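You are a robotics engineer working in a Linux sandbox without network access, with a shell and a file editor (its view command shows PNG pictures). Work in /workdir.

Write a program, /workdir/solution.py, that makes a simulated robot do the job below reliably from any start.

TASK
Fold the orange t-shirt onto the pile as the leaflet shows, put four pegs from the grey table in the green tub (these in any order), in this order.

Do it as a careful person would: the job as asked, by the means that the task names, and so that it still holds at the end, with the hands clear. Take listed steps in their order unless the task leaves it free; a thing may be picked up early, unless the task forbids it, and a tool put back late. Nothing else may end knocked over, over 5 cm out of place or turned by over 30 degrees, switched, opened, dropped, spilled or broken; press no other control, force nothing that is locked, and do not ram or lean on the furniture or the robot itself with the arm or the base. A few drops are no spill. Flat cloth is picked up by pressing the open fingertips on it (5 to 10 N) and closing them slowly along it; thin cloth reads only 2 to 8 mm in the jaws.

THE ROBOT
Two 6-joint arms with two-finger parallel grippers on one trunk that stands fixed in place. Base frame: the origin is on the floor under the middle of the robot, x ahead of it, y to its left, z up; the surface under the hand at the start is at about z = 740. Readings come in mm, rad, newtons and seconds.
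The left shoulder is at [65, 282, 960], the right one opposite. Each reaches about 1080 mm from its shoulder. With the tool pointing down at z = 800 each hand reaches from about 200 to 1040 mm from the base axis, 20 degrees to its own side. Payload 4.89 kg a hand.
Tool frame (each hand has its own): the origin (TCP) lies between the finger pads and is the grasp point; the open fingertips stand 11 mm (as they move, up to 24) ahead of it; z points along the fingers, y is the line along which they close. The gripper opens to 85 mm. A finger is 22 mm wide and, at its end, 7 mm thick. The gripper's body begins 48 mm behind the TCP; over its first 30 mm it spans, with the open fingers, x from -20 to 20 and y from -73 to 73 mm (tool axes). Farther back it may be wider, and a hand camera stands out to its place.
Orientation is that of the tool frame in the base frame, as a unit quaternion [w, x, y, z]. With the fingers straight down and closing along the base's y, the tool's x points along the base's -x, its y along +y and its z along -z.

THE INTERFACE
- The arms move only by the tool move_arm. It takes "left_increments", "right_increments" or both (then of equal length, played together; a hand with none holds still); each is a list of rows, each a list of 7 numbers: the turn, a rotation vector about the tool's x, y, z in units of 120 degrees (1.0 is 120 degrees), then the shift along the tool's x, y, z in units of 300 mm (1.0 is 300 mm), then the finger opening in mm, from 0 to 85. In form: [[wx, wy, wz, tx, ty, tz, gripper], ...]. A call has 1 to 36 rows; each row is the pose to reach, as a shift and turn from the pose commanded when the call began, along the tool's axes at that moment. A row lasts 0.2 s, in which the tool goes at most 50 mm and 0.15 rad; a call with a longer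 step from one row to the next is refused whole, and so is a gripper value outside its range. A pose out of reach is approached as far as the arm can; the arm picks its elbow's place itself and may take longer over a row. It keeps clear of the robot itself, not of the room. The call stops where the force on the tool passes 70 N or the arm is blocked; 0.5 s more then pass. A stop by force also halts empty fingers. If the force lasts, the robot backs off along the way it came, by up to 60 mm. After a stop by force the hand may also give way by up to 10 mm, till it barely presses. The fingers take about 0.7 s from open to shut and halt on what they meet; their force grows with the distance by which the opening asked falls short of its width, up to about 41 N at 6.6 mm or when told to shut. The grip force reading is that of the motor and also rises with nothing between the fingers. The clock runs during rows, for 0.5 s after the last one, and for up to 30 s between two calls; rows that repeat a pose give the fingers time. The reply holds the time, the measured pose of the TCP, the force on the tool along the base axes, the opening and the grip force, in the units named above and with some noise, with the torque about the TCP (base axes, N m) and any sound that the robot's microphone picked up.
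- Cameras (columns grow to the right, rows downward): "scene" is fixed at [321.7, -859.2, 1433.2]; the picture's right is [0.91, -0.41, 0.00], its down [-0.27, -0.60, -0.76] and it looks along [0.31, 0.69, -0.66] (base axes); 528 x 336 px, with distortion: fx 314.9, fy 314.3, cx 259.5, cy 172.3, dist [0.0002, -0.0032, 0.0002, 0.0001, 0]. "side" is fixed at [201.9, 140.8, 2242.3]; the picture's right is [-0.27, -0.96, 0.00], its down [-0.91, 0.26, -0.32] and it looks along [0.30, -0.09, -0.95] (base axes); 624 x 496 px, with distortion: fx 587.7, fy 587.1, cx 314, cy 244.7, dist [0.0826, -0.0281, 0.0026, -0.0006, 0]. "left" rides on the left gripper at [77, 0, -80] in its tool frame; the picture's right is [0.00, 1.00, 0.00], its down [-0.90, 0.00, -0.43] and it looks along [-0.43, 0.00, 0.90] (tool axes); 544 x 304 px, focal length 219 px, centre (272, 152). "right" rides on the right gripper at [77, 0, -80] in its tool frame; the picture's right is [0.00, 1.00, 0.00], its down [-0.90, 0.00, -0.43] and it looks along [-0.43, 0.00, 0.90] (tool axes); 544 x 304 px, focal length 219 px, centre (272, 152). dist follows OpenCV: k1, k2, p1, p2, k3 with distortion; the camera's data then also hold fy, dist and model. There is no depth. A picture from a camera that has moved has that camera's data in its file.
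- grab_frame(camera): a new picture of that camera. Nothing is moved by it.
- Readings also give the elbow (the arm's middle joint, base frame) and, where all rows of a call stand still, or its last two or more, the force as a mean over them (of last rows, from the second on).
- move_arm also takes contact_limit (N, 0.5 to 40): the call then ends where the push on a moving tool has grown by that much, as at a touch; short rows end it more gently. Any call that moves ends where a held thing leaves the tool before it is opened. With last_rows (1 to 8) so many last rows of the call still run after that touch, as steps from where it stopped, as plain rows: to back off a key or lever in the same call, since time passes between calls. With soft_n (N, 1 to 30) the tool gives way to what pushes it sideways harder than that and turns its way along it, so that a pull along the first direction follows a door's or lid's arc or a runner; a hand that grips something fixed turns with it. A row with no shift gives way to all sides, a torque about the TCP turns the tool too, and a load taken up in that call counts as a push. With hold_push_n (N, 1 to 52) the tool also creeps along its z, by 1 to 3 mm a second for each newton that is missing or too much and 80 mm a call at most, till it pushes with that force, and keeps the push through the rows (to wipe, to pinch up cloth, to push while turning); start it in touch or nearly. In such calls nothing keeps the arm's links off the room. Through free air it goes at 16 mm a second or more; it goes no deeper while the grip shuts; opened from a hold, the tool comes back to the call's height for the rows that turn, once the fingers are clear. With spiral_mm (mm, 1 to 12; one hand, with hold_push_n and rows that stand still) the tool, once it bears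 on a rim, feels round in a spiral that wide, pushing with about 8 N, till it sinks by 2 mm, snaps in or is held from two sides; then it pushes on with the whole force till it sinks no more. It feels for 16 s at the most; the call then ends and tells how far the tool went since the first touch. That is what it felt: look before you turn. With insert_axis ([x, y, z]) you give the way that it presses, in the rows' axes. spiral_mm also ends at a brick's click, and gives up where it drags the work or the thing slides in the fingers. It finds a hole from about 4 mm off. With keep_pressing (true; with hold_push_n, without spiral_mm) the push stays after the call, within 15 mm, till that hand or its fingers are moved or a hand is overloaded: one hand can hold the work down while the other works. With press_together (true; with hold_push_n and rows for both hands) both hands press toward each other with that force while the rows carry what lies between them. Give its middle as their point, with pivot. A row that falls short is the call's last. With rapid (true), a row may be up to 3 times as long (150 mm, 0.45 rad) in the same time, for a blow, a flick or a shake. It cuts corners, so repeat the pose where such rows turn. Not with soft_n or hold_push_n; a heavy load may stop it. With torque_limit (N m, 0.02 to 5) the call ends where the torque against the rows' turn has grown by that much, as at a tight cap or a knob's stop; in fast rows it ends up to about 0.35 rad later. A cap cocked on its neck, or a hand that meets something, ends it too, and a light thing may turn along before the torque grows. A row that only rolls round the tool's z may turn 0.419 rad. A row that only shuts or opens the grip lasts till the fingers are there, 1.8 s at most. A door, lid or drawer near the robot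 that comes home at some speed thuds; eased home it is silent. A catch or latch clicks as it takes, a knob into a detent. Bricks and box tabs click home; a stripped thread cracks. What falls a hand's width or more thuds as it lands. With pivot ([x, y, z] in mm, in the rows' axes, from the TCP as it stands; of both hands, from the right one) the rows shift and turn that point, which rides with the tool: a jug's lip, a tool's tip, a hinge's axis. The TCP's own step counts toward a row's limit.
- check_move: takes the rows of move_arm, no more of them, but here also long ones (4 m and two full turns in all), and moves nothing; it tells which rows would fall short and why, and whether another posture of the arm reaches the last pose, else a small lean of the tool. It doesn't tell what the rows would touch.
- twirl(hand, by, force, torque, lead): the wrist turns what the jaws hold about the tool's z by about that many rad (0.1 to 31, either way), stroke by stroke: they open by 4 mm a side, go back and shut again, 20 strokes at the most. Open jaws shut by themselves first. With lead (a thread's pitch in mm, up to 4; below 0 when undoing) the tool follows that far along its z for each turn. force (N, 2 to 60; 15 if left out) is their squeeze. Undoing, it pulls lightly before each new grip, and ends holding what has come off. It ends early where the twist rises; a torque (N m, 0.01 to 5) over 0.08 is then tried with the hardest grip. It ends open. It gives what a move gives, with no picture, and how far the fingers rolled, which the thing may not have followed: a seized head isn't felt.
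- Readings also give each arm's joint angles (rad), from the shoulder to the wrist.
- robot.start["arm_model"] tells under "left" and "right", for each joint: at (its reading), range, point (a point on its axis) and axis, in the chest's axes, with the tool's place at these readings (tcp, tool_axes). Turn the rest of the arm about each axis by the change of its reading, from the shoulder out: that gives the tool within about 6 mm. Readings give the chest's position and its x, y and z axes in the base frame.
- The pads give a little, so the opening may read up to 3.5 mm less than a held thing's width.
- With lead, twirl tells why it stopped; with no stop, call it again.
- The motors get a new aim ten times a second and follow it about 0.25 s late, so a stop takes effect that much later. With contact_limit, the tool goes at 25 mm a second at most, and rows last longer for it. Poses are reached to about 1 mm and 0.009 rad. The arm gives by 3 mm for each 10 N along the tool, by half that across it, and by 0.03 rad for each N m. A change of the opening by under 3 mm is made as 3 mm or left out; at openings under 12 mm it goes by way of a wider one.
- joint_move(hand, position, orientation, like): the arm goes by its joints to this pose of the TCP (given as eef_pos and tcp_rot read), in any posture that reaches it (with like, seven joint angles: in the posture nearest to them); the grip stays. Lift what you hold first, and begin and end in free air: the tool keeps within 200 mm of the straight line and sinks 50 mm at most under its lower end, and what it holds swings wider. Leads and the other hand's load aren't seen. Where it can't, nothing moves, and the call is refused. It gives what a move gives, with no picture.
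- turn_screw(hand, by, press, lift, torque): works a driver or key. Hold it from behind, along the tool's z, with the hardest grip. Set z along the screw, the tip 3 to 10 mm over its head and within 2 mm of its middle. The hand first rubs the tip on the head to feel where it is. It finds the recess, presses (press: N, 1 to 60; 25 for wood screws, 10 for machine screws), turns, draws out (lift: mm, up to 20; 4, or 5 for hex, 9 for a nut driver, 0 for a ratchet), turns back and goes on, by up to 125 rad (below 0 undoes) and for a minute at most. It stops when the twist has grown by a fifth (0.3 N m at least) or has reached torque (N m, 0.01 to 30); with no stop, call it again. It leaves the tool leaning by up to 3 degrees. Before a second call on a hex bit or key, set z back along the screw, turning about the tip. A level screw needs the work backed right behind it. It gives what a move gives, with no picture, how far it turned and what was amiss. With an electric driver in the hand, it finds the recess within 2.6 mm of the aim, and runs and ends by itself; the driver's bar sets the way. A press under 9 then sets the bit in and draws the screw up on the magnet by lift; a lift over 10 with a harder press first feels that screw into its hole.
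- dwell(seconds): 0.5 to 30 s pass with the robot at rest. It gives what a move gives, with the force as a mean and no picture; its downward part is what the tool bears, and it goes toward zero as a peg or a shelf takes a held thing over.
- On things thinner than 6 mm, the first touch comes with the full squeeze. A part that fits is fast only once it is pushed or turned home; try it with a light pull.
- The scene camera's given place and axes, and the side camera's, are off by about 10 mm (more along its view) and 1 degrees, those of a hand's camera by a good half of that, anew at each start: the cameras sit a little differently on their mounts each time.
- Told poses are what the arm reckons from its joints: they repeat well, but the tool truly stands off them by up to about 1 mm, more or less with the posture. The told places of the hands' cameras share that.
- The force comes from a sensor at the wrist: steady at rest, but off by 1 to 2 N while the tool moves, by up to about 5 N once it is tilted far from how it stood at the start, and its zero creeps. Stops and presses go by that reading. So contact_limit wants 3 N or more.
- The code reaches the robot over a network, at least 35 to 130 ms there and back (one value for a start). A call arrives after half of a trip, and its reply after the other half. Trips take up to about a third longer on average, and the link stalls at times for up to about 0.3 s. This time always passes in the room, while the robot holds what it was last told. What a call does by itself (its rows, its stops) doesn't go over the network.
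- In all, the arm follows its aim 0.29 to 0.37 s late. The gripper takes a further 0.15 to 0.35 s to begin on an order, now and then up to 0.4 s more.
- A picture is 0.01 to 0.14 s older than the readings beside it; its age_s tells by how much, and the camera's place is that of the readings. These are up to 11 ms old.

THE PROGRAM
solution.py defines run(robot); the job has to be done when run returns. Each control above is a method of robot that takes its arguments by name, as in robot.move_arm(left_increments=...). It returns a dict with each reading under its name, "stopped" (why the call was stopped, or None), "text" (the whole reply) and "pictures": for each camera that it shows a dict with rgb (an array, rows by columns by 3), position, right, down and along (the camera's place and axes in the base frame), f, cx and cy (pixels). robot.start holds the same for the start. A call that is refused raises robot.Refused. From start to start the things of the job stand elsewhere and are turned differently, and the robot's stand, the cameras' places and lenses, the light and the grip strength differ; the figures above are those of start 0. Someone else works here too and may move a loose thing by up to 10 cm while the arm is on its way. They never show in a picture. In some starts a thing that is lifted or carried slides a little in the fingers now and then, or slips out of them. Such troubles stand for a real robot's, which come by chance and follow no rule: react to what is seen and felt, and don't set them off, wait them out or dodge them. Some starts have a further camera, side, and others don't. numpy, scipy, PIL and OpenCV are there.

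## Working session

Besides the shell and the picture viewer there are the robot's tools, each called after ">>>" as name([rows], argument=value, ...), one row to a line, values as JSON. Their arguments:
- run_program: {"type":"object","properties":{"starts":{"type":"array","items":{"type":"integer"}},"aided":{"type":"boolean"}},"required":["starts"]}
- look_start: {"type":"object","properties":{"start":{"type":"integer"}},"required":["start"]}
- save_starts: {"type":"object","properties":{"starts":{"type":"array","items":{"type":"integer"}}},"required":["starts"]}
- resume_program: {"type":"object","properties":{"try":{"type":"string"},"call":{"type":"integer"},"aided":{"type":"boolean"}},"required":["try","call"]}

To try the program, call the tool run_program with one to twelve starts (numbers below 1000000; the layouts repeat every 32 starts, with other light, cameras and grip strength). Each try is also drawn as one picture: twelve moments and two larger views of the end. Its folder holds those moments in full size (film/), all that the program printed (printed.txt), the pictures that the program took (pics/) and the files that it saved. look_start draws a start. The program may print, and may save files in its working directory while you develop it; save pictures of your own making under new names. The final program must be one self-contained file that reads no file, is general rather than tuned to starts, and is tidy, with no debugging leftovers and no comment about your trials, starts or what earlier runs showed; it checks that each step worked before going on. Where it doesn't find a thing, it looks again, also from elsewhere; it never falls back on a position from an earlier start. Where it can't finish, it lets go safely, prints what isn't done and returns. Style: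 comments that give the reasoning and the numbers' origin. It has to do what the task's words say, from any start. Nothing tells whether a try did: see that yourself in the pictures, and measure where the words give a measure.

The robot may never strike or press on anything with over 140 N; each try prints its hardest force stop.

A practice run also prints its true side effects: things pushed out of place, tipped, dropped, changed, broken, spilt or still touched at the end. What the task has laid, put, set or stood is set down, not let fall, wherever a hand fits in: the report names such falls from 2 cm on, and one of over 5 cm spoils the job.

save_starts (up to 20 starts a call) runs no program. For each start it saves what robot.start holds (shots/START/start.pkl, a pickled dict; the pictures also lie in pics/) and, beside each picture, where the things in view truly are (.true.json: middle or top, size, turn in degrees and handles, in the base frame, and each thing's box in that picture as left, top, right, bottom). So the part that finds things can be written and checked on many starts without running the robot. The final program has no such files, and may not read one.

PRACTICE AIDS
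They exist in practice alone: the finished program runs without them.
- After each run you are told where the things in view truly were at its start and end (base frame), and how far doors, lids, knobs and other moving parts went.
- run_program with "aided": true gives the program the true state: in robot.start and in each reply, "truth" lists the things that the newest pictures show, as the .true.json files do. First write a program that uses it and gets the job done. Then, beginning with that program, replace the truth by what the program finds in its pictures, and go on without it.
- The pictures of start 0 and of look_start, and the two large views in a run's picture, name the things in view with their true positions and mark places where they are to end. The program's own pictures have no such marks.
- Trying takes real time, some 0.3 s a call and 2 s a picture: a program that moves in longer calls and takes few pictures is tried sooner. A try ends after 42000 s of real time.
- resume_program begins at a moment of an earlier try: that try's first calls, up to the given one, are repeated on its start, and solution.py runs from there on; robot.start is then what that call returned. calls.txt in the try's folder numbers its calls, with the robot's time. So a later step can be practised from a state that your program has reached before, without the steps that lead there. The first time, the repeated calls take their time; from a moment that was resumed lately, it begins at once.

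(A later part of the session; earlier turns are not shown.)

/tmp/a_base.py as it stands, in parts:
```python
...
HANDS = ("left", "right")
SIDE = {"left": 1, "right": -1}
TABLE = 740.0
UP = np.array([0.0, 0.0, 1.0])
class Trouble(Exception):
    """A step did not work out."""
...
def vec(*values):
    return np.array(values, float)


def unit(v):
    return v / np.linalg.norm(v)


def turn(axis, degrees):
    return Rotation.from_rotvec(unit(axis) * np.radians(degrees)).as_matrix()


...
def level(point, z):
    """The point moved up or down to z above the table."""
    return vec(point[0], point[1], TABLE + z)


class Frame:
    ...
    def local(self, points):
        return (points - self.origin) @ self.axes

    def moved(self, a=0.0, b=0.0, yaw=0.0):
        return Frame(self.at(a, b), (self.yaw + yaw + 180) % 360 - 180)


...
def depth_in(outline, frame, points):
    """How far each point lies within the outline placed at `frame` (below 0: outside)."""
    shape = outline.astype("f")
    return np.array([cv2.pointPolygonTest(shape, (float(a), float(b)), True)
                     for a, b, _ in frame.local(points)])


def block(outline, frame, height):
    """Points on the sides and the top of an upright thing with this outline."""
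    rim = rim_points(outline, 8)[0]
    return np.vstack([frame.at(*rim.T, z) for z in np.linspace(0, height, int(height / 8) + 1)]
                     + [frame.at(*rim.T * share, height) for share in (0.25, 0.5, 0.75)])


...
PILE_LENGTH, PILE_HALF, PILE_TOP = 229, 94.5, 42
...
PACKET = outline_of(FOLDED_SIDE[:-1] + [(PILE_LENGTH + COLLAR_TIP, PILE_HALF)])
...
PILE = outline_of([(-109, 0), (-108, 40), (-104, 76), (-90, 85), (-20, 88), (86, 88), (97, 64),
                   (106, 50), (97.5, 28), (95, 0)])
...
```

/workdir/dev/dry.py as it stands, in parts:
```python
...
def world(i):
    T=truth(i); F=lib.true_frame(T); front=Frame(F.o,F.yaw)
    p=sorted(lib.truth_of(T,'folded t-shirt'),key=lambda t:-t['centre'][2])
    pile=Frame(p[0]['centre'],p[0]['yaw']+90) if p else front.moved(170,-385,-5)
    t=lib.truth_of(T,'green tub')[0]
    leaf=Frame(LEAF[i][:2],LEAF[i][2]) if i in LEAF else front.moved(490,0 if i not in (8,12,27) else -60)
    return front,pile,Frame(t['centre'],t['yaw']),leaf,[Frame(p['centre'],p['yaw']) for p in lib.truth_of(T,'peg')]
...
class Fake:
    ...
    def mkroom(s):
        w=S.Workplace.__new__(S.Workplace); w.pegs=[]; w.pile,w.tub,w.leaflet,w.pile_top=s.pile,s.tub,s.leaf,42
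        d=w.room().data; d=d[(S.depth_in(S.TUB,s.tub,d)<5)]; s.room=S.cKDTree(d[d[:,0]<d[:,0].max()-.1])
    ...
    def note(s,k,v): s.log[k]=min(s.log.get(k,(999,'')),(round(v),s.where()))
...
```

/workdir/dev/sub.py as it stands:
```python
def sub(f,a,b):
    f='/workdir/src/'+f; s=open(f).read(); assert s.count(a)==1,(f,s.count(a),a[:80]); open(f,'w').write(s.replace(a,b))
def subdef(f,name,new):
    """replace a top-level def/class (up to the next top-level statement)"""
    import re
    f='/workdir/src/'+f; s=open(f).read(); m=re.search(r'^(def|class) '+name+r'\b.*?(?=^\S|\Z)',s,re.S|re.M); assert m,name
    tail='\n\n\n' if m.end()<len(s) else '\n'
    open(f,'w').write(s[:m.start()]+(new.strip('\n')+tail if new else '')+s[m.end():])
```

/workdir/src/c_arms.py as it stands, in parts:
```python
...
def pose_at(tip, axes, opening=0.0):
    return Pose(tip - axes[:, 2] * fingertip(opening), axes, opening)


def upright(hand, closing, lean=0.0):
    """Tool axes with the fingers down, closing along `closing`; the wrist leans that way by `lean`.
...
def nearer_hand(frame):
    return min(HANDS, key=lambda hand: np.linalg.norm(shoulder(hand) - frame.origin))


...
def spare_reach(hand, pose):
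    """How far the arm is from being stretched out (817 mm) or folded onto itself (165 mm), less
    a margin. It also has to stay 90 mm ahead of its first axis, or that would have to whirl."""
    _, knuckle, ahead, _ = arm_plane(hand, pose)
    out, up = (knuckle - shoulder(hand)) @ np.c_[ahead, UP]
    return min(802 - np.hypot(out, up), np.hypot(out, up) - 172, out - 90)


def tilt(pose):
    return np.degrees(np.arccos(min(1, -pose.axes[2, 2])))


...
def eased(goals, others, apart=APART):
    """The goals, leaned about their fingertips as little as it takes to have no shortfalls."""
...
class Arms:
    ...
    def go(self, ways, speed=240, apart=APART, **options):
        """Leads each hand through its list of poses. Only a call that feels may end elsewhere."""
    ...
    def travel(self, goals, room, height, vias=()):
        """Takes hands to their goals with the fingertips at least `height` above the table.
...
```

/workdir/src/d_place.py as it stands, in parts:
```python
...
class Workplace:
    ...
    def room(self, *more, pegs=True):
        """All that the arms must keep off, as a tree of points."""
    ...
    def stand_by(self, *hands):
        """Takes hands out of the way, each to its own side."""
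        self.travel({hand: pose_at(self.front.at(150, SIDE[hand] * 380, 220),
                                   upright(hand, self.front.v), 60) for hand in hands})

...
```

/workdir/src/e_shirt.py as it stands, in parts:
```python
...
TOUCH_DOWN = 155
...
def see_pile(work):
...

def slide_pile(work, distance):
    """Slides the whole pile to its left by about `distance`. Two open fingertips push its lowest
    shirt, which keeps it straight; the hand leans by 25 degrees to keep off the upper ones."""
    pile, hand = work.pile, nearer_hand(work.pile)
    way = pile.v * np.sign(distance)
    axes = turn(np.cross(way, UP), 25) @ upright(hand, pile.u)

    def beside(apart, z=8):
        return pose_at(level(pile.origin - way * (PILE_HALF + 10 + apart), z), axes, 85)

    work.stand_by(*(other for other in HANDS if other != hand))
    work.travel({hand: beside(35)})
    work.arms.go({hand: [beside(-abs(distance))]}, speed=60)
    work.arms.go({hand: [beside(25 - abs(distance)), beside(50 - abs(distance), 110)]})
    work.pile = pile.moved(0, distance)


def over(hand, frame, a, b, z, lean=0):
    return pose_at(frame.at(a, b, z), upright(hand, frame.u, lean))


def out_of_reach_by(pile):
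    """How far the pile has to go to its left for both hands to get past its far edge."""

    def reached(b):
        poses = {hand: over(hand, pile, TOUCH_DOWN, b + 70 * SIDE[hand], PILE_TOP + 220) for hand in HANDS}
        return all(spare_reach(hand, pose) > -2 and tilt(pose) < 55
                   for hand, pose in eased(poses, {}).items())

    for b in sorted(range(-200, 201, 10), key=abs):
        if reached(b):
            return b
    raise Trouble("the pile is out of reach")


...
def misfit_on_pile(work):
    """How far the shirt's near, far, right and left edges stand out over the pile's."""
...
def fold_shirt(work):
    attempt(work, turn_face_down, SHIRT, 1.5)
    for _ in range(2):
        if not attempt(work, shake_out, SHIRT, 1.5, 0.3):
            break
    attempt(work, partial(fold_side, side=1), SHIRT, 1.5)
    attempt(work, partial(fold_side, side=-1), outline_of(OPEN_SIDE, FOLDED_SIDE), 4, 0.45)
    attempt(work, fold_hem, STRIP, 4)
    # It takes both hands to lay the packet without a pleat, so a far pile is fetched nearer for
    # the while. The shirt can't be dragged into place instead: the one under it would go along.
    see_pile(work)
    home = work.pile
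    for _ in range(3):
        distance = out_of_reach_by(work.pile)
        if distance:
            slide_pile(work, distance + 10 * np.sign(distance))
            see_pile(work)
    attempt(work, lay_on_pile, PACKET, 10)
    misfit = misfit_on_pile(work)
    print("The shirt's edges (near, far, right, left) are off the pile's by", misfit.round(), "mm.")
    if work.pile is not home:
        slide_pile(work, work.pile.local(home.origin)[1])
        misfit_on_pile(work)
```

```bash
cd /workdir; cat src/f_pegs.py; cat dev/build.sh dev/o_log.py dev/dryall.sh
```

```text
# ---------------------------------------------------------------------------------------- pegs

# Places in the tub as (a, b, turn, height): two side by side on its floor, with room for a
# finger between them, and two across those. Farther out the knuckles would meet the rim.
TUB_PLACES = ((0, 16, 0, 3), (0, -16, 0, 3), (20, 0, 45, 19), (-20, 0, 45, 19))
PEG_OPENING = 40


def peg_grasp(work, hand, peg):
    """The most upright pose at the peg that the arm reaches and that has room; None if none has.

    A lean along the peg costs little. A lean across it lifts one finger and counts double.
    """
    others = [block(PEG, p, PEG_TOP) for p in work.pegs if np.linalg.norm(p.origin - peg.origin) > 12]
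    room, best, least = work.room(*others, pegs=False), None, np.inf
    for along, across, a in product(range(-45, 46, 5), range(-25, 26, 5), (0, 15, -15)):
        cost = abs(along) + 2 * abs(across) + 0.5 * abs(a)
        axes = turn(peg.v, along) @ upright(hand, peg.v, across)
        pose = pose_at(peg.at(a, 0, 2 + 11 * abs(axes[2, 0]) + 14 * abs(axes[2, 1])), axes, PEG_OPENING)
        if cost < least and spare_reach(hand, pose) > 4:
            margin = clearance(room, hand, pose)
            cost += 3 * max(0, 15 - margin)
            if margin > 0 and cost < least:
                best, least = pose, cost
    return best


def pick_peg(work, hand, peg):
    """Takes a peg and lifts it. Gives the pose of the grasp and the peg's frame."""
    arms = work.arms
    for _ in range(3):
        # From close above, the peg is measured again, till it is where the hand was bound for.
        grasp = peg_grasp(work, hand, peg)
        if grasp is None:
            raise Trouble("a peg can't be reached")
        work.travel({hand: backed(grasp, 70)._replace(opening=60)})
        expected, found = peg.origin, find_pegs(arms.view(hand))
        peg = min(found, key=lambda p: np.linalg.norm(p.origin - expected), default=None)
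        if peg is None or np.linalg.norm(peg.origin - expected) > 120:
            raise Trouble("a peg is not where it was")
        work.pegs = [peg] + [p for p in work.pegs if np.linalg.norm(p.origin - expected) > 12]
        if np.linalg.norm(peg.origin - expected) < 12:
            break
    grasp = peg_grasp(work, hand, peg)
    if grasp is None:
        raise Trouble("a peg can't be reached")
    arms.go({hand: [backed(grasp, 22)] * 2})
    arms.go({hand: [grasp]}, contact_limit=8)
    arms.go({hand: [arms.pose[hand]._replace(opening=0.0)] * 4})
    if not 9 < arms.width(hand) < 20:
        raise Trouble("the fingers missed a peg")
    grasp = arms.pose[hand]
    work.pegs.remove(peg)
    arms.go({hand: [backed(grasp, 45)]}, speed=150)
    return grasp, peg


def holding(hand, grasp, peg, place, z):
    """The pose that has the peg at `place` and z higher than it lay, by a turn about the upright."""
    poses = []
    for yaw in (place.yaw - peg.yaw, place.yaw - peg.yaw + 180):
        spin = turn(UP, yaw)
        poses.append(pose_at(place.origin + spin @ (grasp.tip - peg.origin) + UP * z, spin @ grasp.axes))
    return max(poses, key=lambda pose: pose.axes[:, 0] @ vec(-1, 0.6 * SIDE[hand], 0))


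def carry_peg(work, hand, goal):
    """Carries low, and round the pile: a peg that slips then falls on the table, and not far."""
    vias = [work.front.at(a, b) for a, b in product((60, 220, 380), range(-600, 601, 150))]
    work.arms.travel({hand: goal}, work.room(block(PILE * 1.2, work.pile, 130)), 80, vias)
    if work.arms.width(hand) < 9:
        raise Trouble("a peg slipped from the fingers")


def set_down(work, hand, pose):
    """Lowers the peg till it touches, at most 6 mm past `pose`, and lets it go there. If it
    touches over 25 mm too early it is on the tub's rim, and is kept."""
    arms = work.arms
    arms.go({hand: [pose._replace(place=pose.place - 6 * UP)]}, contact_limit=4)
    if arms.pose[hand].place[2] > pose.place[2] + 25:
        return False
    down = arms.pose[hand]._replace(opening=26.0)
    arms.go({hand: [down] * 4 + [pose_at(level(down.tip, 110), down.axes, 26.0)]}, speed=150)
    return True


def pass_on(work, hand, peg):
    """Lays a peg on the free place where the shirt was, within easy reach of both hands."""
    grasp, peg = pick_peg(work, hand, peg)
    room = work.room()
    places = [Frame(work.front.at(a, b), peg.yaw + yaw)
              for a, b, yaw in product((120, 200, 280), (-100, 0, 100), range(0, 180, 45))]

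    def fit(place):
        pose = holding(hand, grasp, peg, place, 25)
        straight = [pose_at(place.origin, upright(h, place.v)) for h in HANDS]
        return (min(clearance(room, hand, pose), spare_reach(hand, pose),
                    *(spare_reach(h, p) for h, p in zip(HANDS, straight))) - 0.1 * tilt(pose))

    place = max(places, key=fit)
    carry_peg(work, hand, holding(hand, grasp, peg, place, 15))
    if not set_down(work, hand, holding(hand, grasp, peg, place, 0)):
        raise Trouble("something lies where a peg was to be set down")
    work.pegs.append(place)
    work.stand_by(hand)
    return place


def put_in_tub(work, hand, peg, slot):
    grasp, peg = pick_peg(work, hand, peg)
    a, b, yaw, z = slot
    for _ in range(4):
        # The tub is measured from above the place; if it has moved, the hand follows it.
        expected = work.tub
        carry_peg(work, hand, holding(hand, grasp, peg, expected.moved(a, b, yaw), 85))
        work.tub, share = fit_outline([work.arms.view(hand)], "green", TUB, expected, TUB_TOP)
        if share < 0.35:
            work.tub = expected
            above = work.front.moved(*work.front.local(expected.origin)[:2]).at(-40, 0, 300)
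            carry_peg(work, hand, pose_at(above, upright(hand, work.front.v)))
            tub, share = find_outline([work.arms.view(hand)], "green", TUB, TUB_TOP)
            work.tub = tub if share > 0.4 else expected
        elif np.linalg.norm(work.tub.origin - expected.origin) < 15:
            place = work.tub.moved(a, b, yaw)
            work.arms.go({hand: [holding(hand, grasp, peg, place, TUB_TOP + 12)]})
            if set_down(work, hand, holding(hand, grasp, peg, place, z)):
                return
    raise Trouble("a peg can't be set down in the tub")


def move_peg(work, peg, slot):
    """The hand next to the tub puts the peg in. A peg that this hand can't take upright is first
    passed on, since a leaning hand doesn't fit into the tub."""
    filler = nearer_hand(work.tub)
    grasps = {hand: peg_grasp(work, hand, peg) for hand in HANDS}
    leans = {hand: np.inf if grasp is None else tilt(grasp) for hand, grasp in grasps.items()}
    if leans[filler] > 8:
        hand = min(HANDS, key=leans.get)
        if hand != filler:
            work.stand_by(filler)
        peg = pass_on(work, hand, peg)
    put_in_tub(work, filler, peg, slot)


def clear_pegs(work):
    """Puts the pegs in the tub; gives how many went in. After a trouble it looks round anew."""
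    count = 0
    for shift in (0, 60, 0, -40, 0, 60, 0, -40):
        work.look_round(shift)
        if count >= 4 and not work.pegs:
            break
        try:
            work.stand_by(*HANDS)
            while work.pegs:
                peg = min(work.pegs, key=lambda p: np.linalg.norm(p.origin - work.tub.origin))
                move_peg(work, peg, TUB_PLACES[min(count, 3)])
                count += 1
        except Trouble as trouble:
            print(f"Looking again, because {trouble}.")
            work.let_go()
    return count


def run(robot):
    work, left = Workplace(robot), "The shirt is not on the pile and the pegs are not in the tub"
    try:
        work.find_shirt()
        work.find_things()
        fold_shirt(work)
        left = "Not all pegs are in the tub"
        count = clear_pegs(work)
        if count < 4 or work.pegs:
            raise Trouble(f"{count} went in and {len(work.pegs)} lie on the table")
        print("The shirt is on the pile and the pegs are in the tub.")
    except (Trouble, robot.Refused) as trouble:
        print(f"{left}: {trouble}.")
        try:
            work.let_go()
        except (Trouble, robot.Refused) as trouble:
            print(f"The hands could not be drawn clear: {trouble}.")
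#!/bin/bash
# usage: build.sh [overlay ...]
cd /workdir; cat src/*.py "$@" > solution.py; python -m pyflakes solution.py 2>/dev/null; python -c "import solution"


import traceback as _tb, time as _time
_LOG = []
def _where():
    n = [f.name for f in _tb.extract_stack() if f.filename.endswith("solution.py")]
    return ".".join(x for x in n if x not in ("run", "go", "fold_shirt", "clear_pegs", "_where", "_go", "_note", "_run", "_view"))
def _note(*a):
    with open("log.txt", "a") as f: print(*a, file=f)
_go0 = Arms.go
_N = [0, _time.time()]
def _go(self, ways, *a, **o):
    try:
        _go0(self, ways, *a, **o)
    finally:
        r = self.reply
        _note(f"{r['t']:.1f} {_time.time()-_N[1]:.0f}s", _where(), *[f"{h[0]} tip{np.round(self.pose[h].tip - vec(0,0,TABLE)).astype(int)} err{np.round(vec(*r[h+'_eef_pos'])-ways[h][-1].place,1) if ways[h][-1] else None} w{r[h+'_grip_width']} f{np.round(r[h+'_contact_force']).astype(int)}" for h in ways], r.get("stopped") or "",
              [l for l in r.get("text", "").split("\n") if l and not l.startswith(("t:", "left_", "right_", "chest", "left joints", "right joints"))] or "")
Arms.go = _go
_view0 = Arms.view
def _view(self, hand):
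    v = _view0(self, hand); _N[0] += 1; _note("   pic", _N[0], hand, _where()); return v
Arms.view = _view
_misfit0 = misfit_on_pile
def misfit_on_pile(work):
    g = work.robot.grab_frame; last = {}
    class R:
        def __getattr__(s, k): return getattr(work.robot, k)
        def grab_frame(s, **k): last["r"] = r = g(**k); return r
    work.arms.robot = R()
    try:
        m = _misfit0(work)
    finally:
        work.arms.robot = work.robot
    _note("PILE", work.pile.origin.round(1), round(work.pile.yaw, 1), "misfit", m.round())
    for t in last["r"].get("truth", []):
        if "shirt" in t["name"]: _note("TRUTH", t)
    _oblique(work)
    return m
def _oblique(work):
    try:
        work.stand_by(*HANDS)
        for hand, d in (("left", vec(0, 1, 0)),):
            axes = turn(np.cross(UP, d), 50) @ np.c_[d, np.cross(-UP, d), -UP]
            work.travel({hand: pose_at(work.pile.origin + d * 215 + UP * 45, axes, 85)}); work.arms.view(hand)
    except Trouble as t: _note("no oblique", t)
#!/bin/bash
cd /workdir; export OMP_NUM_THREADS=1 OPENBLAS_NUM_THREADS=1
L=${@:-$(seq 0 31)}; echo $L | tr ' ' '\n' | xargs -P2 -n2 python dev/dry.py > /tmp/dry.txt 2>&1; sort -n /tmp/dry.txt | cut -c1-330
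```

```bash
cd /workdir; cat dev/dry.py; cat dev/truth.py dev/sub.py dev/finals.py dev/stages.py
```

```text
"""fake robot: kinematics, flat rendering and a state machine for the cloth"""
import sys,pickle,io,contextlib,os,traceback; sys.path[:0]=['/workdir','/workdir/dev']
import numpy as np, cv2
from scipy.spatial.transform import Rotation as Rot
import solution as S, lib
from solution import Frame, vec, TABLE
from truth import truth
LEAF=pickle.load(open('/workdir/dev/leaf.pkl','rb')) if os.path.exists('/workdir/dev/leaf.pkl') else {}
def world(i):
    T=truth(i); F=lib.true_frame(T); front=Frame(F.o,F.yaw)
    p=sorted(lib.truth_of(T,'folded t-shirt'),key=lambda t:-t['centre'][2])
    pile=Frame(p[0]['centre'],p[0]['yaw']+90) if p else front.moved(170,-385,-5)
    t=lib.truth_of(T,'green tub')[0]
    leaf=Frame(LEAF[i][:2],LEAF[i][2]) if i in LEAF else front.moved(490,0 if i not in (8,12,27) else -60)
    return front,pile,Frame(t['centre'],t['yaw']),leaf,[Frame(p['centre'],p['yaw']) for p in lib.truth_of(T,'peg')]
LAST={}; _pp=S.pinch_poses
def pp(spots,*a): LAST.update(spots); return _pp(spots,*a)
S.pinch_poses=pp
class Fake:
    class Refused(Exception): pass
    def __init__(s,i):
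        s.start=pickle.load(open(f'/workdir/shots/{i}/start.pkl','rb')); s.r=dict(s.start); s.r['stopped']=None; s.r['text']=''
        s.front,s.pile,s.tub,s.leaf,s.pegs=world(i); s.shirt=s.front.moved(433,0,180); s.stage=0; s.shape=S.SHIRT; s.z=1.5
        s.n=0; s.rows=0; s.pics=0; s.log={}; s.hold={h:None for h in S.HANDS}; s.pose={h:S.Pose(vec(*s.r[h+'_eef_pos']),lib.qmat(s.r[h+'_tcp_rot']),85.) for h in S.HANDS}
        s.notes=[]; s.mkroom()
    def mkroom(s):
        w=S.Workplace.__new__(S.Workplace); w.pegs=[]; w.pile,w.tub,w.leaflet,w.pile_top=s.pile,s.tub,s.leaf,42
        d=w.room().data; d=d[(S.depth_in(S.TUB,s.tub,d)<5)]; s.room=S.cKDTree(d[d[:,0]<d[:,0].max()-.1])
    def where(s):
        n=[f.name for f in traceback.extract_stack() if f.filename.endswith('solution.py')]
        return '.'.join(x[:9] for x in n if x not in('run','go','fold_shirt','clear_pegs','move_peg'))
    def note(s,k,v): s.log[k]=min(s.log.get(k,(999,'')),(round(v),s.where()))
    def move_arm(s,left_increments=None,right_increments=None,**kw):
        s.n+=1; rows={h:r for h,r in (('left',left_increments),('right',right_increments)) if r}; p0=dict(s.pose); k=3 if kw.get('rapid') else 1
        n=len(next(iter(rows.values()))); assert n<=36 and all(len(r)==n for r in rows.values()); s.rows+=n+3
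        for j in range(n):
            for h in rows:
                r=rows[h][j]; a=p0[h]; q=S.Pose(a.place+a.axes@np.array(r[3:6])*300,a.axes@Rot.from_rotvec(np.array(r[:3])*np.radians(120)).as_matrix(),r[6]); o=s.pose[h]
                assert np.linalg.norm(q.place-o.place)<=50*k and Rot.from_matrix(q.axes.T@o.axes).magnitude()<=.15*k,(s.n,h,'step')
                s.pose[h]=q; s.note('reach',S.spare_reach(h,q))
                if 'slide_pil' in s.where() and 'travel' not in s.where() and q.tip[2]<TABLE+20:
                    b=s.pile.local(q.tip)[1]
                    if abs(b)<104.5:
                        d=-np.sign(b)*(104.5-abs(b)); s.pile=s.pile.moved(0,d); s.slid=getattr(s,'slid',0)+d; s.most=max(getattr(s,'most',0),s.slid); s.mkroom()
                        if s.stage==5: s.shirt=s.pile.moved(99.5,0,180)
                else: s.note('room',S.clearance(s.room,h,q))
                _,_,ahead,left=S.arm_plane(h,q); e=np.cross(q.axes[:,2],left); roll=np.degrees(np.arctan2(np.cross(-e,q.axes[:,0])@q.axes[:,2],-e@q.axes[:,0])); s.note('roll',175-abs(roll))
                if q.opening<1 and s.hold[h] is None:
                    if 'hold_push_n' in kw: s.hold[h]='cloth'; s.note('pinchlean',-S.tilt(q)); o_=LAST[h].out; yz=np.degrees(np.arcsin(S.outward(q,o_)[2])); (abs(q.axes[2,0])>.1 or yz>-1 or (s.stage in(1,2) and abs(o_@s.shirt.u)>.7)) and s.notes.append(f"{s.stage}{h[0]}{np.degrees(np.arcsin(q.axes[2,0])):.0f}/{yz:.0f}{'U' if s.stage in(1,2) and abs(o_@s.shirt.u)>.7 else ''}")
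                    for p in s.pegs:
                        if np.linalg.norm(p.origin-q.tip)<25 and s.hold[h] is None and 'hold_push_n' not in kw: s.hold[h]=(p,q); S.tilt(q)>8 and s.notes.append(f"P{h[0]}{S.tilt(q):.0f}")
                    if isinstance(s.hold[h],tuple): s.pegs.remove(s.hold[h][0])
            H=[h for h in S.HANDS if s.hold[h]=='cloth']
            if len(H)==2 or (H and s.stage==4):
                if s.stage==4:
                    s.note('laylean',-max(S.tilt(s.pose[h]) for h in H))
                    s.note('far',-s.pile.local(s.pose['right'].tip)[0]); s.aside=len(H)
                if all(s.pose[h].opening>10 for h in H):
                    s.hold={h:None for h in S.HANDS}; s.stage+=1; mid=(s.pose['left'].tip+s.pose['right'].tip)/2
                    if s.stage==1: s.shirt=s.front.moved(-8,s.front.local(mid)[1]); s.notes.append(f"shift{s.front.local(mid)[1]:.0f}")
                    if s.stage==2: s.shape=S.outline_of(S.OPEN_SIDE,S.FOLDED_SIDE); s.z=3
                    if s.stage==3: s.shape=S.STRIP
                    if s.stage==4: s.shape=S.PACKET; s.z=9
                    if s.stage==5: s.shirt=s.pile.moved(99.5,0,180); s.z=54; s.aside==1 and s.notes.append('ONE')
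            for h in rows:
                if isinstance(s.hold[h],tuple) and s.pose[h].opening>20:
                    p,g=s.hold[h]; q=s.pose[h]; M=q.axes@g.axes.T; s.pegs.append(Frame(q.tip+M@(p.origin-g.tip),S.heading(M@p.u))); s.hold[h]=None
            s.note('gap',S.gap(s.pose))
        for h in rows:
            q=s.pose[h]; x=Rot.from_matrix(q.axes).as_quat(); s.r[h+'_eef_pos']=list(q.place); s.r[h+'_tcp_rot']=[x[3],*x[:3]]
            s.r[h+'_grip_width']=q.opening if s.hold[h] is None else 6. if s.hold[h]=='cloth' else 14.
        return dict(s.r)
    def grab_frame(s,camera):
        s.pics+=1; q=s.pose[camera]; ax=q.axes@S.CAMERA_AXES; pos=q.place+q.axes@S.CAMERA; im=np.full((304*2,544*2,3),150,np.uint8)
        def poly(P,c):
            d=(P-pos)@ax
            c2=[]
            for p,n in zip(d,np.roll(d,-1,0)):
                if p[2]>20: c2.append(p)
                if (p[2]>20)!=(n[2]>20): c2.append(p+(n-p)*(20-p[2])/(n[2]-p[2]))
            if len(c2)<3: return
            d=np.array(c2)
            cv2.fillPoly(im,[np.round((d[:,:2]/d[:,2:]*438+(543.5,303.5))*8).astype(np.int32)],c,shift=3)
        O=(225,118,58)
        if s.stage<5: poly(s.shirt.at(*s.shape.T,s.z),O)
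        if s.stage==0: poly(s.shirt.at(*(S.PILE*.4+(170,0)).T,2),(230,230,230))
        for z in (0,34): poly(s.pile.at(*S.PILE.T,z),(70,110,170))
        if s.stage==5: poly(s.shirt.at(*s.shape.T,s.z),O)
        for z in (0,20,40,55): poly(s.tub.at(*(S.TUB*(.86+.14*z/55)).T,z),(50,120,50))
        for p in s.pegs: poly(p.at(*S.PEG.T,8),(190,155,105))
        face=lambda b,z:s.leaf.at(.51*np.array(z),b,z)
        poly(face([-210,210,210,-210],[0,0,265,265]),(235,235,235))
        for b,w in zip((165,82,0,-82,-165),(33,26,14,14,14)): poly(face([b-w,b+w,b+w,b-w],[145,145,185,185]),O)
        r={}; r['pictures']={camera:dict(rgb=cv2.resize(im,(544,304),interpolation=cv2.INTER_AREA),position=pos,right=ax[:,0],down=ax[:,1],along=ax[:,2],f=219,cx=272,cy=152)}
        return r
if __name__=='__main__':
    for i in map(int,sys.argv[1:]):
        f=Fake(i); out=io.StringIO()
        with contextlib.redirect_stdout(out): S.run(f)
        txt=[l for l in out.getvalue().split('\n') if l and 'are off the' not in l and 'is on the pile and the pegs' not in l and not l.startswith('#')]
        bad={k:v if k in('gap','room','reach','roll') else v[0] for k,v in f.log.items() if (k=='far' and v[0]>-150) or v[0]<dict(gap=12,room=4,reach=-4,roll=25,pinchlean=-999,laylean=-45,far=-999)[k]}
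        print(i,f.n,bad,' '.join(f.notes),f'slid{f.most:.0f}/{f.slid:.0f}' if hasattr(f,'slid') else '',txt,flush=True)
import json,glob
def truth(i):
    th={}
    for f in glob.glob(f'/workdir/shots/{i}/pics/*.true.json'):
        for t in json.load(open(f))['things']:
            if 'centre' in t: th[(t['name'],tuple(t['centre']))]=t
    return {'truth':list(th.values())}
def sub(f,a,b):
    f='/workdir/src/'+f; s=open(f).read(); assert s.count(a)==1,(f,s.count(a),a[:80]); open(f,'w').write(s.replace(a,b))
def subdef(f,name,new):
    """replace a top-level def/class (up to the next top-level statement)"""
    import re
    f='/workdir/src/'+f; s=open(f).read(); m=re.search(r'^(def|class) '+name+r'\b.*?(?=^\S|\Z)',s,re.S|re.M); assert m,name
    tail='\n\n\n' if m.end()<len(s) else '\n'
    open(f,'w').write(s[:m.start()]+(new.strip('\n')+tail if new else '')+s[m.end():])
import sys; sys.path[:0]=['/workdir','/workdir/dev']
from stages import *
import re,ast
out,run=sys.argv[1:3]; ims=[]
for s in sys.argv[3:]:
    d=f'runs/{run}_start{s}'; P=pics(d); L=open(d+'/log.txt').read().split('\n')
    T=[ast.literal_eval(l[6:]) for l in L if l.startswith('TRUTH')]; l=[l for l in L if l.startswith('PILE')]
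    if not l: continue
    n=list(map(float,re.findall(r'-?[\d.]+',l[-1]))); c,yaw=n[:2],n[3]
    f=[f for w,f in P if 'misfit' in w and 'oblique' not in w][-1]; im=top(load(f),c,(150,135),798,1.,yaw,grid=0); cv2.rectangle(im,(135-94,150-114),(135+94,150+114),(255,0,0),1)
    o=[f for w,f in P if 'oblique' in w]; ob=cv2.resize(cv2.imread(o[-1])[20:200,120:424],(270,160)) if o else np.zeros((160,270,3),'u1')
    t=[t for t in T if 'orange' in t['name']]; txt=s
    if t:
        t=t[-1]; R=np.array([[np.cos(np.radians(yaw)),-np.sin(np.radians(yaw))],[np.sin(np.radians(yaw)),np.cos(np.radians(yaw))]])
        print(s,'top',t['top_z'],'corners',((np.array(t['corners'])[:,:2]-c)@R).round().astype(int).tolist(),'hem',[((np.array(p[:2])-c)@R).round().astype(int).tolist()+[int(p[2])] for p in t['own_corners'][:2]],'misfit',n[4:]); txt+=f" top {t['top_z']:.0f}"
    cv2.putText(im,txt,(3,14),0,.5,(0,0,0),1); ims.append(np.vstack([im,ob]))
k=min(len(ims),6 if len(ims)>8 else 4 if len(ims)>6 else 6)
while len(ims)%k: ims.append(ims[0]*0)
cv2.imwrite(out,np.vstack([np.hstack(ims[i:i+k]) for i in range(0,len(ims),k)]))
import sys,glob; sys.path.insert(0,'dev')
from vis import *
# usage: stages.py out run res starts...   rows=starts, columns=views after each step
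def pics(d):
    L=[l.split() for l in open(d+'/log.txt') if l.startswith('   pic ')]
    F=[f for f in sorted(glob.glob(d+'/pics/*.png')) if '/000_' not in f and ('left' in f or 'right' in f)]
    return [(l[3] if len(l)>3 else '',f) for l,f in zip(L,F)]
def centre(p,z):
    im=top(p,(600,0),(600,900),z,5,grid=0).astype(int); m=((im[...,2]-im[...,1]>45)&(im[...,2]-im[...,0]>70)).astype('u1')
    n,lab,st,c=cv2.connectedComponentsWithStats(m)
    if n<2: return (600,0)
    k=1+st[1:,4].argmax(); x,y,w,h=st[k,:4]; return (1200-5*(y+h/2),900-5*(x+w/2))
if __name__=='__main__':
    out,run,res=sys.argv[1],sys.argv[2],float(sys.argv[3]); rows=[]
    for s in sys.argv[4:]:
        P=pics(f'runs/{run}_start{s}'); ims=[]; last=None
        for k,(w,f) in enumerate(P):
            if ('see_shirt' in w and 'left' in f) or 'misfit' in w:
                p=load(f); z=800 if 'misfit' in w else 744; small='hem' in w or 'misfit' in w
                im=top(p,centre(p,z),(270*(.6 if small else 1),(280 if 'turn' in w else 220)*(.6 if small else 1)),z,res*(.6 if small else 1),grid=0)
                im=im[:int(540/res)]; cv2.putText(im,s+' '+w[:9],(3,14),0,.45,(0,255,255),1); ims.append(im)
        if ims: rows.append(np.hstack([cv2.resize(i,(i.shape[1],int(540/res))) for i in ims]))
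    W=max(r.shape[1] for r in rows); cv2.imwrite(out,np.vstack([np.pad(r,((0,0),(0,W-r.shape[1]),(0,0))) for r in rows]))
```

```bash
cd /workdir; cat /tmp/dry.txt | sort -n | cut -c1-260; ls shots | head -50
```

```text
0 112 {} shift35 Pr10  []
1 111 {'roll': (14, 'attempt.lay_on_pi.slide_off')} 0r11/-1 shift0 2r7/-4 Pr10  []
2 122 {} shift-0 Pl15  []
3 112 {} shift-0  []
4 121 {'laylean': -56} shift-0 Pl14  []
5 112 {'reach': (-5, 'attempt.fold_hem.take_hold'), 'roll': (24, 'attempt.lay_on_pi.slide_off')} shift0 2l-0/-1 2r6/-7  []
6 111 {'roll': (18, 'attempt.lay_on_pi.slide_off'), 'gap': (10, 'attempt.lay_on_pi.slide_off')} 0r6/-3 shift-20 2r6/-4 Pr15  []
7 112 {} shift15  []
8 122 {} shift-35 Pl21  []
9 113 {} shift40  []
10 111 {} shift-30 2l1/-0 Pr15  []
11 122 {'room': (3, 'attempt.lay_on_pi.slide_off'), 'roll': (17, 'attempt.lay_on_pi.slide_off'), 'laylean': -53} 0r17/-3 shift87 2r10/-4 slid131/1 []
12 137 {} shift25  ['Not all pegs are in the tub: 3 went in and 0 lie on the table.']
13 113 {} shift25 Pr15  []
14 121 {} shift0 Pl15  []
15 121 {'room': (3, 'pass_on.pick_peg')} shift65 3r-7/-4 Pl20  []
16 112 {} shift-0 3r-12/-2  []
17 113 {} shift20  []
18 112 {} shift-0 Pr42  []
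19 113 {} shift5  []
20 113 {'room': (0, 'put_in_tu.pick_peg.travel.travel')} shift45  []
21 113 {} shift-20 3l-9/-3 3r-19/1  []
22 122 {} shift-20 Pl10  []
23 112 {'reach': (-5, 'attempt.fold_hem.take_hold'), 'room': (2, 'attempt.fold_side.take_hold')} shift-20 1r-1/-3U 3r-19/0  []
24 111 {} shift10 1r-10/-3U 3r-25/-0 Pr35  []
25 112 {} shift-0  []
26 39 {} shift-35  ['The shirt is not on the pile and the pegs are not in the tub: the pile is out of reach.']
27 122 {} shift5 Pl15  []
28 113 {} shift30  []
29 113 {} shift-5 Pr14  []
30 113 {'room': (3, 'attempt.fold_side.take_hold')} shift-5 Pr15  []
31 40 {} shift0 2l7/-1  ['The shirt is not on the pile and the pegs are not in the tub: the pile is out of reach.']
0
1
10
11
12
13
14
15
16
17
18
19
2
20
21
22
23
24
25
26
27
28
29
3
30
31
4
5
6
7
8
9
```

```bash
cd /workdir; cat > /tmp/p.py <<'E'
import sys; sys.path[:0]=['/workdir','/workdir/dev']
from dry import *
for i in range(32):
    front,pile,tub,leaf,pegs=world(i)
    def ok(pile,td,da,b,z=262):
        poses={h:S.over(h,pile,td+da,b+70*S.SIDE[h],z) for h in S.HANDS}
        e=S.eased(poses,{})
        return min(S.spare_reach(h,p) for h,p in e.items()),max(S.tilt(p) for p in e.values())
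    print(i,'front',front.origin[:2].round(),round(front.yaw),'pile',pile.origin[:2].round(),round(pile.yaw),'rel',front.local(pile.origin)[:2].round(),round(pile.yaw-front.yaw),np.round(ok(pile,155,0,0)), [ (b,*np.round(ok(pile,155,0,b)).astype(int).tolist()) for b in (100,200,300)] if i in(4,11,26,31) else '')
E
python /tmp/p.py
```

```text
0 front [416. -45.] 2 pile [ 559. -394.] 17 rel [ 130. -354.] 15 [-0. 17.] 
1 front [ 290. -142.] 3 pile [ 422. -546.] 9 rel [ 111. -410.] 6 [-0. 32.] 
2 front [282.  -2.] 0 pile [ 420. -458.] -9 rel [ 138. -456.] -9 [-0. 26.] 
3 front [413.  -7.] 3 pile [ 578. -411.] -2 rel [ 144. -412.] -5 [-0. 35.] 
4 front [440. -42.] 3 pile [ 638. -449.] 2 rel [ 177. -417.] -1 [-0. 54.] [(100, 0, 31), (200, 0, 16), (300, 0, 4)]
5 front [458. -42.] 3 pile [ 613. -444.] 25 rel [ 135. -409.] 22 [-0. 28.] 
6 front [232. -56.] 3 pile [ 418. -466.] 8 rel [ 167. -417.] 5 [-0. 17.] 
7 front [440. -42.] 3 pile [ 582. -411.] 9 rel [ 123. -376.] 6 [-0. 28.] 
8 front [372. -16.] 3 pile [ 536. -444.] -8 rel [ 142. -435.] -11 [-0. 39.] 
9 front [440.   8.] 3 pile [ 593. -340.] 3 rel [ 135. -355.] 0 [-0. 22.] 
10 front [440. -42.] 3 pile [ 585. -415.] -10 rel [ 125. -380.] -13 [-0. 43.] 
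11 front [ 240. -242.] 3 pile [ 376. -688.] -12 rel [ 111. -453.] -15 [-79.  71.] [(100, -1, 66), (200, 0, 35), (300, 0, 19)]
12 front [390.   8.] 3 pile [ 553. -353.] 3 rel [ 144. -369.] 0 [-0. 19.] 
13 front [340.   8.] 3 pile [ 534. -349.] 5 rel [ 175. -367.] 2 [-0. 14.] 
14 front [420. -22.] 6 pile [ 519. -429.] 11 rel [  57. -416.] 5 [-0. 21.] 
15 front [456. -10.] 1 pile [ 553. -340.] 2 rel [  93. -331.] 1 [-0. 17.] 
16 front [447.  73.] 4 pile [ 662. -306.] 22 rel [ 188. -393.] 18 [-0. 17.] 
17 front [390. -42.] 3 pile [ 548. -411.] 4 rel [ 139. -377.] 1 [-0. 26.] 
18 front [440.   8.] 3 pile [ 678. -406.] 16 rel [ 216. -426.] 13 [-0. 39.] 
19 front [372.  18.] 2 pile [ 568. -348.] 5 rel [ 180. -374.] 3 [-0. 19.] 
20 front [373.  53.] 3 pile [ 531. -287.] 10 rel [ 138. -349.] 7 [-0.  3.] 
21 front [505.  34.] 2 pile [ 616. -357.] 4 rel [  94. -395.] 2 [-0. 28.] 
22 front [400.  -6.] -2 pile [ 535. -427.] 16 rel [ 152. -415.] 18 [-0. 20.] 
23 front [490.  58.] 3 pile [ 647. -308.] 5 rel [ 138. -374.] 2 [-0. 25.] 
24 front [480. 136.] -1 pile [ 640. -253.] -6 rel [ 170. -385.] -5 [-0. 23.] 
25 front [288. 100.] 0 pile [ 479. -364.] 12 rel [ 190. -465.] 12 [-0.  6.] 
26 front [425. -35.] 1 pile [ 690. -465.] -16 rel [ 257. -435.] -17 [-78.  71.] [(100, -29, 71), (200, 0, 57), (300, 0, 43)]
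27 front [391.  34.] 3 pile [ 517. -350.] 13 rel [ 104. -391.] 10 [-0.  8.] 
28 front [390.  58.] 3 pile [ 521. -309.] -8 rel [ 112. -373.] -11 [-0. 14.] 
29 front [340. -42.] 3 pile [ 569. -429.] 7 rel [ 209. -398.] 4 [-0. 31.] 
30 front [410.  16.] 3 pile [ 598. -363.] -3 rel [ 168. -387.] -6 [-0. 30.] 
31 front [459. -45.] 5 pile [ 685. -439.] -24 rel [ 192. -412.] -29 [-74.  71.] [(100, -38, 72), (200, -10, 71), (300, 0, 59)]
```

```bash
cd /workdir; cat > /tmp/ed.py <<'E'
import sys; sys.path.insert(0,'/workdir/dev')
from sub import *
subdef('e_shirt.py','slide_pile','''
def slide_pile(work, a, b):
    """Slides the whole pile along (a) or across (b). Two open fingertips push its lowest shirt,
    which keeps it straight; the hand leans by 25 degrees to keep off the upper ones."""
    pile, hand, distance = work.pile, nearer_hand(work.pile), np.hypot(a, b)
    way = unit(a * pile.u + b * pile.v)
    edge = pile.origin - way * ((PILE_LENGTH / 2 if a else PILE_HALF) + 10)
    axes = turn(np.cross(way, UP), 25) @ upright(hand, np.cross(UP, way))

    def behind(pushed, z=8):
        return pose_at(level(edge + way * pushed, z), axes, 85)

    work.stand_by(*(other for other in HANDS if other != hand))
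    work.travel({hand: behind(-35)})
    work.arms.go({hand: [behind(distance)]}, speed=60)
    work.arms.go({hand: [behind(distance - 25), behind(distance - 50, 110)]})
    work.pile = pile.moved(a, b)
''')
subdef('e_shirt.py','out_of_reach_by','''
def push_into_reach(work):
    """The shortest push (a, b) of the pile, over free table, after which both hands get past its
    far edge without leaning too much to hold the packet."""
    pile, work.pile = work.pile, None
    things, work.pile = work.room(block(PACKET, work.shirt, 0)).data, pile
    things = things[things[:, 2] == TABLE]

    def reached(frame):
        poses = {hand: over(hand, frame, TOUCH_DOWN, 70 * side, PILE_TOP + 220)
                 for hand, side in SIDE.items()}
        return all(spare_reach(hand, pose) > -2 and tilt(pose) < 55
                   for hand, pose in eased(poses, {}).items())

    if reached(pile):
        return vec(0, 0)
    for distance, way in product(range(10, 201, 10), (vec(-1, 0), vec(0, 1), vec(0, -1))):
        # 10 mm more make sure; 50 mm beyond that are for the hand that pushes it back.
        swept = (pile.moved(*way * d) for d in np.linspace(0, distance + 60, 4))
        if reached(pile.moved(*way * distance)) and all(
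                depth_in(PILE, frame, things).max() < -10 for frame in swept):
            return way * (distance + 10)
    raise Trouble("the pile is out of reach")
''')
sub('e_shirt.py','''        distance = out_of_reach_by(work.pile)
        if distance:
            slide_pile(work, distance + 10 * np.sign(distance))
            see_pile(work)
''','''        push = push_into_reach(work)
        if push.any():
            slide_pile(work, *push)
            see_pile(work)
''')
sub('e_shirt.py','''    if work.pile is not home:
        slide_pile(work, work.pile.local(home.origin)[1])
        misfit_on_pile(work)
''','''    if work.pile is not home:
        for way in np.eye(2):
            push = way * work.pile.local(home.origin)[:2]
            if np.linalg.norm(push) > 15:
                slide_pile(work, *push)
        misfit_on_pile(work)
''')
E
python /tmp/ed.py
python - <<'E'
s=open('/workdir/dev/dry.py').read()
a=s.index("                    b=s.pile.local(q.tip)[1]"); b=s.index("                        if s.stage==5: s.shirt=s.pile.moved(99.5")
s=s[:a]+"""                    ab=s.pile.local(q.tip)[:2]; pen=vec(124.5,104.5)-abs(ab); k_=np.argmin(pen)
                    if pen.min()>0:
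                        d=np.eye(2)[k_]*-np.sign(ab)*pen; s.pile=s.pile.moved(*d); s.slid=getattr(s,'slid',0)+d; s.most=max(getattr(s,'most',d),s.slid,key=np.linalg.norm); s.mkroom(); s.note('pushtilt',-S.tilt(q))
"""+s[b:]
s=s.replace("f'slid{s.most:.0f}","XX").replace("f'slid{f.most:.0f}/{f.slid:.0f}'","f'slid{f.most.round()}/{f.slid.round()}'").replace("far=-999)","far=-999,pushtilt=99)")
open('/workdir/dev/dry.py','w').write(s)
E
dev/build.sh; dev/dryall.sh 11 26 31 4
```

```text
4 121 {'laylean': -56} shift-0 Pl14  []
11 122 {'room': (3, 'attempt.lay_on_pi.slide_off'), 'roll': (17, 'attempt.lay_on_pi.slide_off'), 'pushtilt': -25, 'laylean': -53} 0r17/-3 shift87 2r10/-4 slid[  0. 131.]/[0. 1.] []
26 123 {'pushtilt': -25, 'laylean': -50} shift-35 Pr10 slid[-130.    0.]/[0. 0.] []
31 124 {'pushtilt': -25, 'laylean': -52} shift0 2l7/-1 slid[-110.    0.]/[0. 0.] []
```

```bash
cd /workdir; dev/build.sh dev/o_log.py
```

```text
(no output)
```

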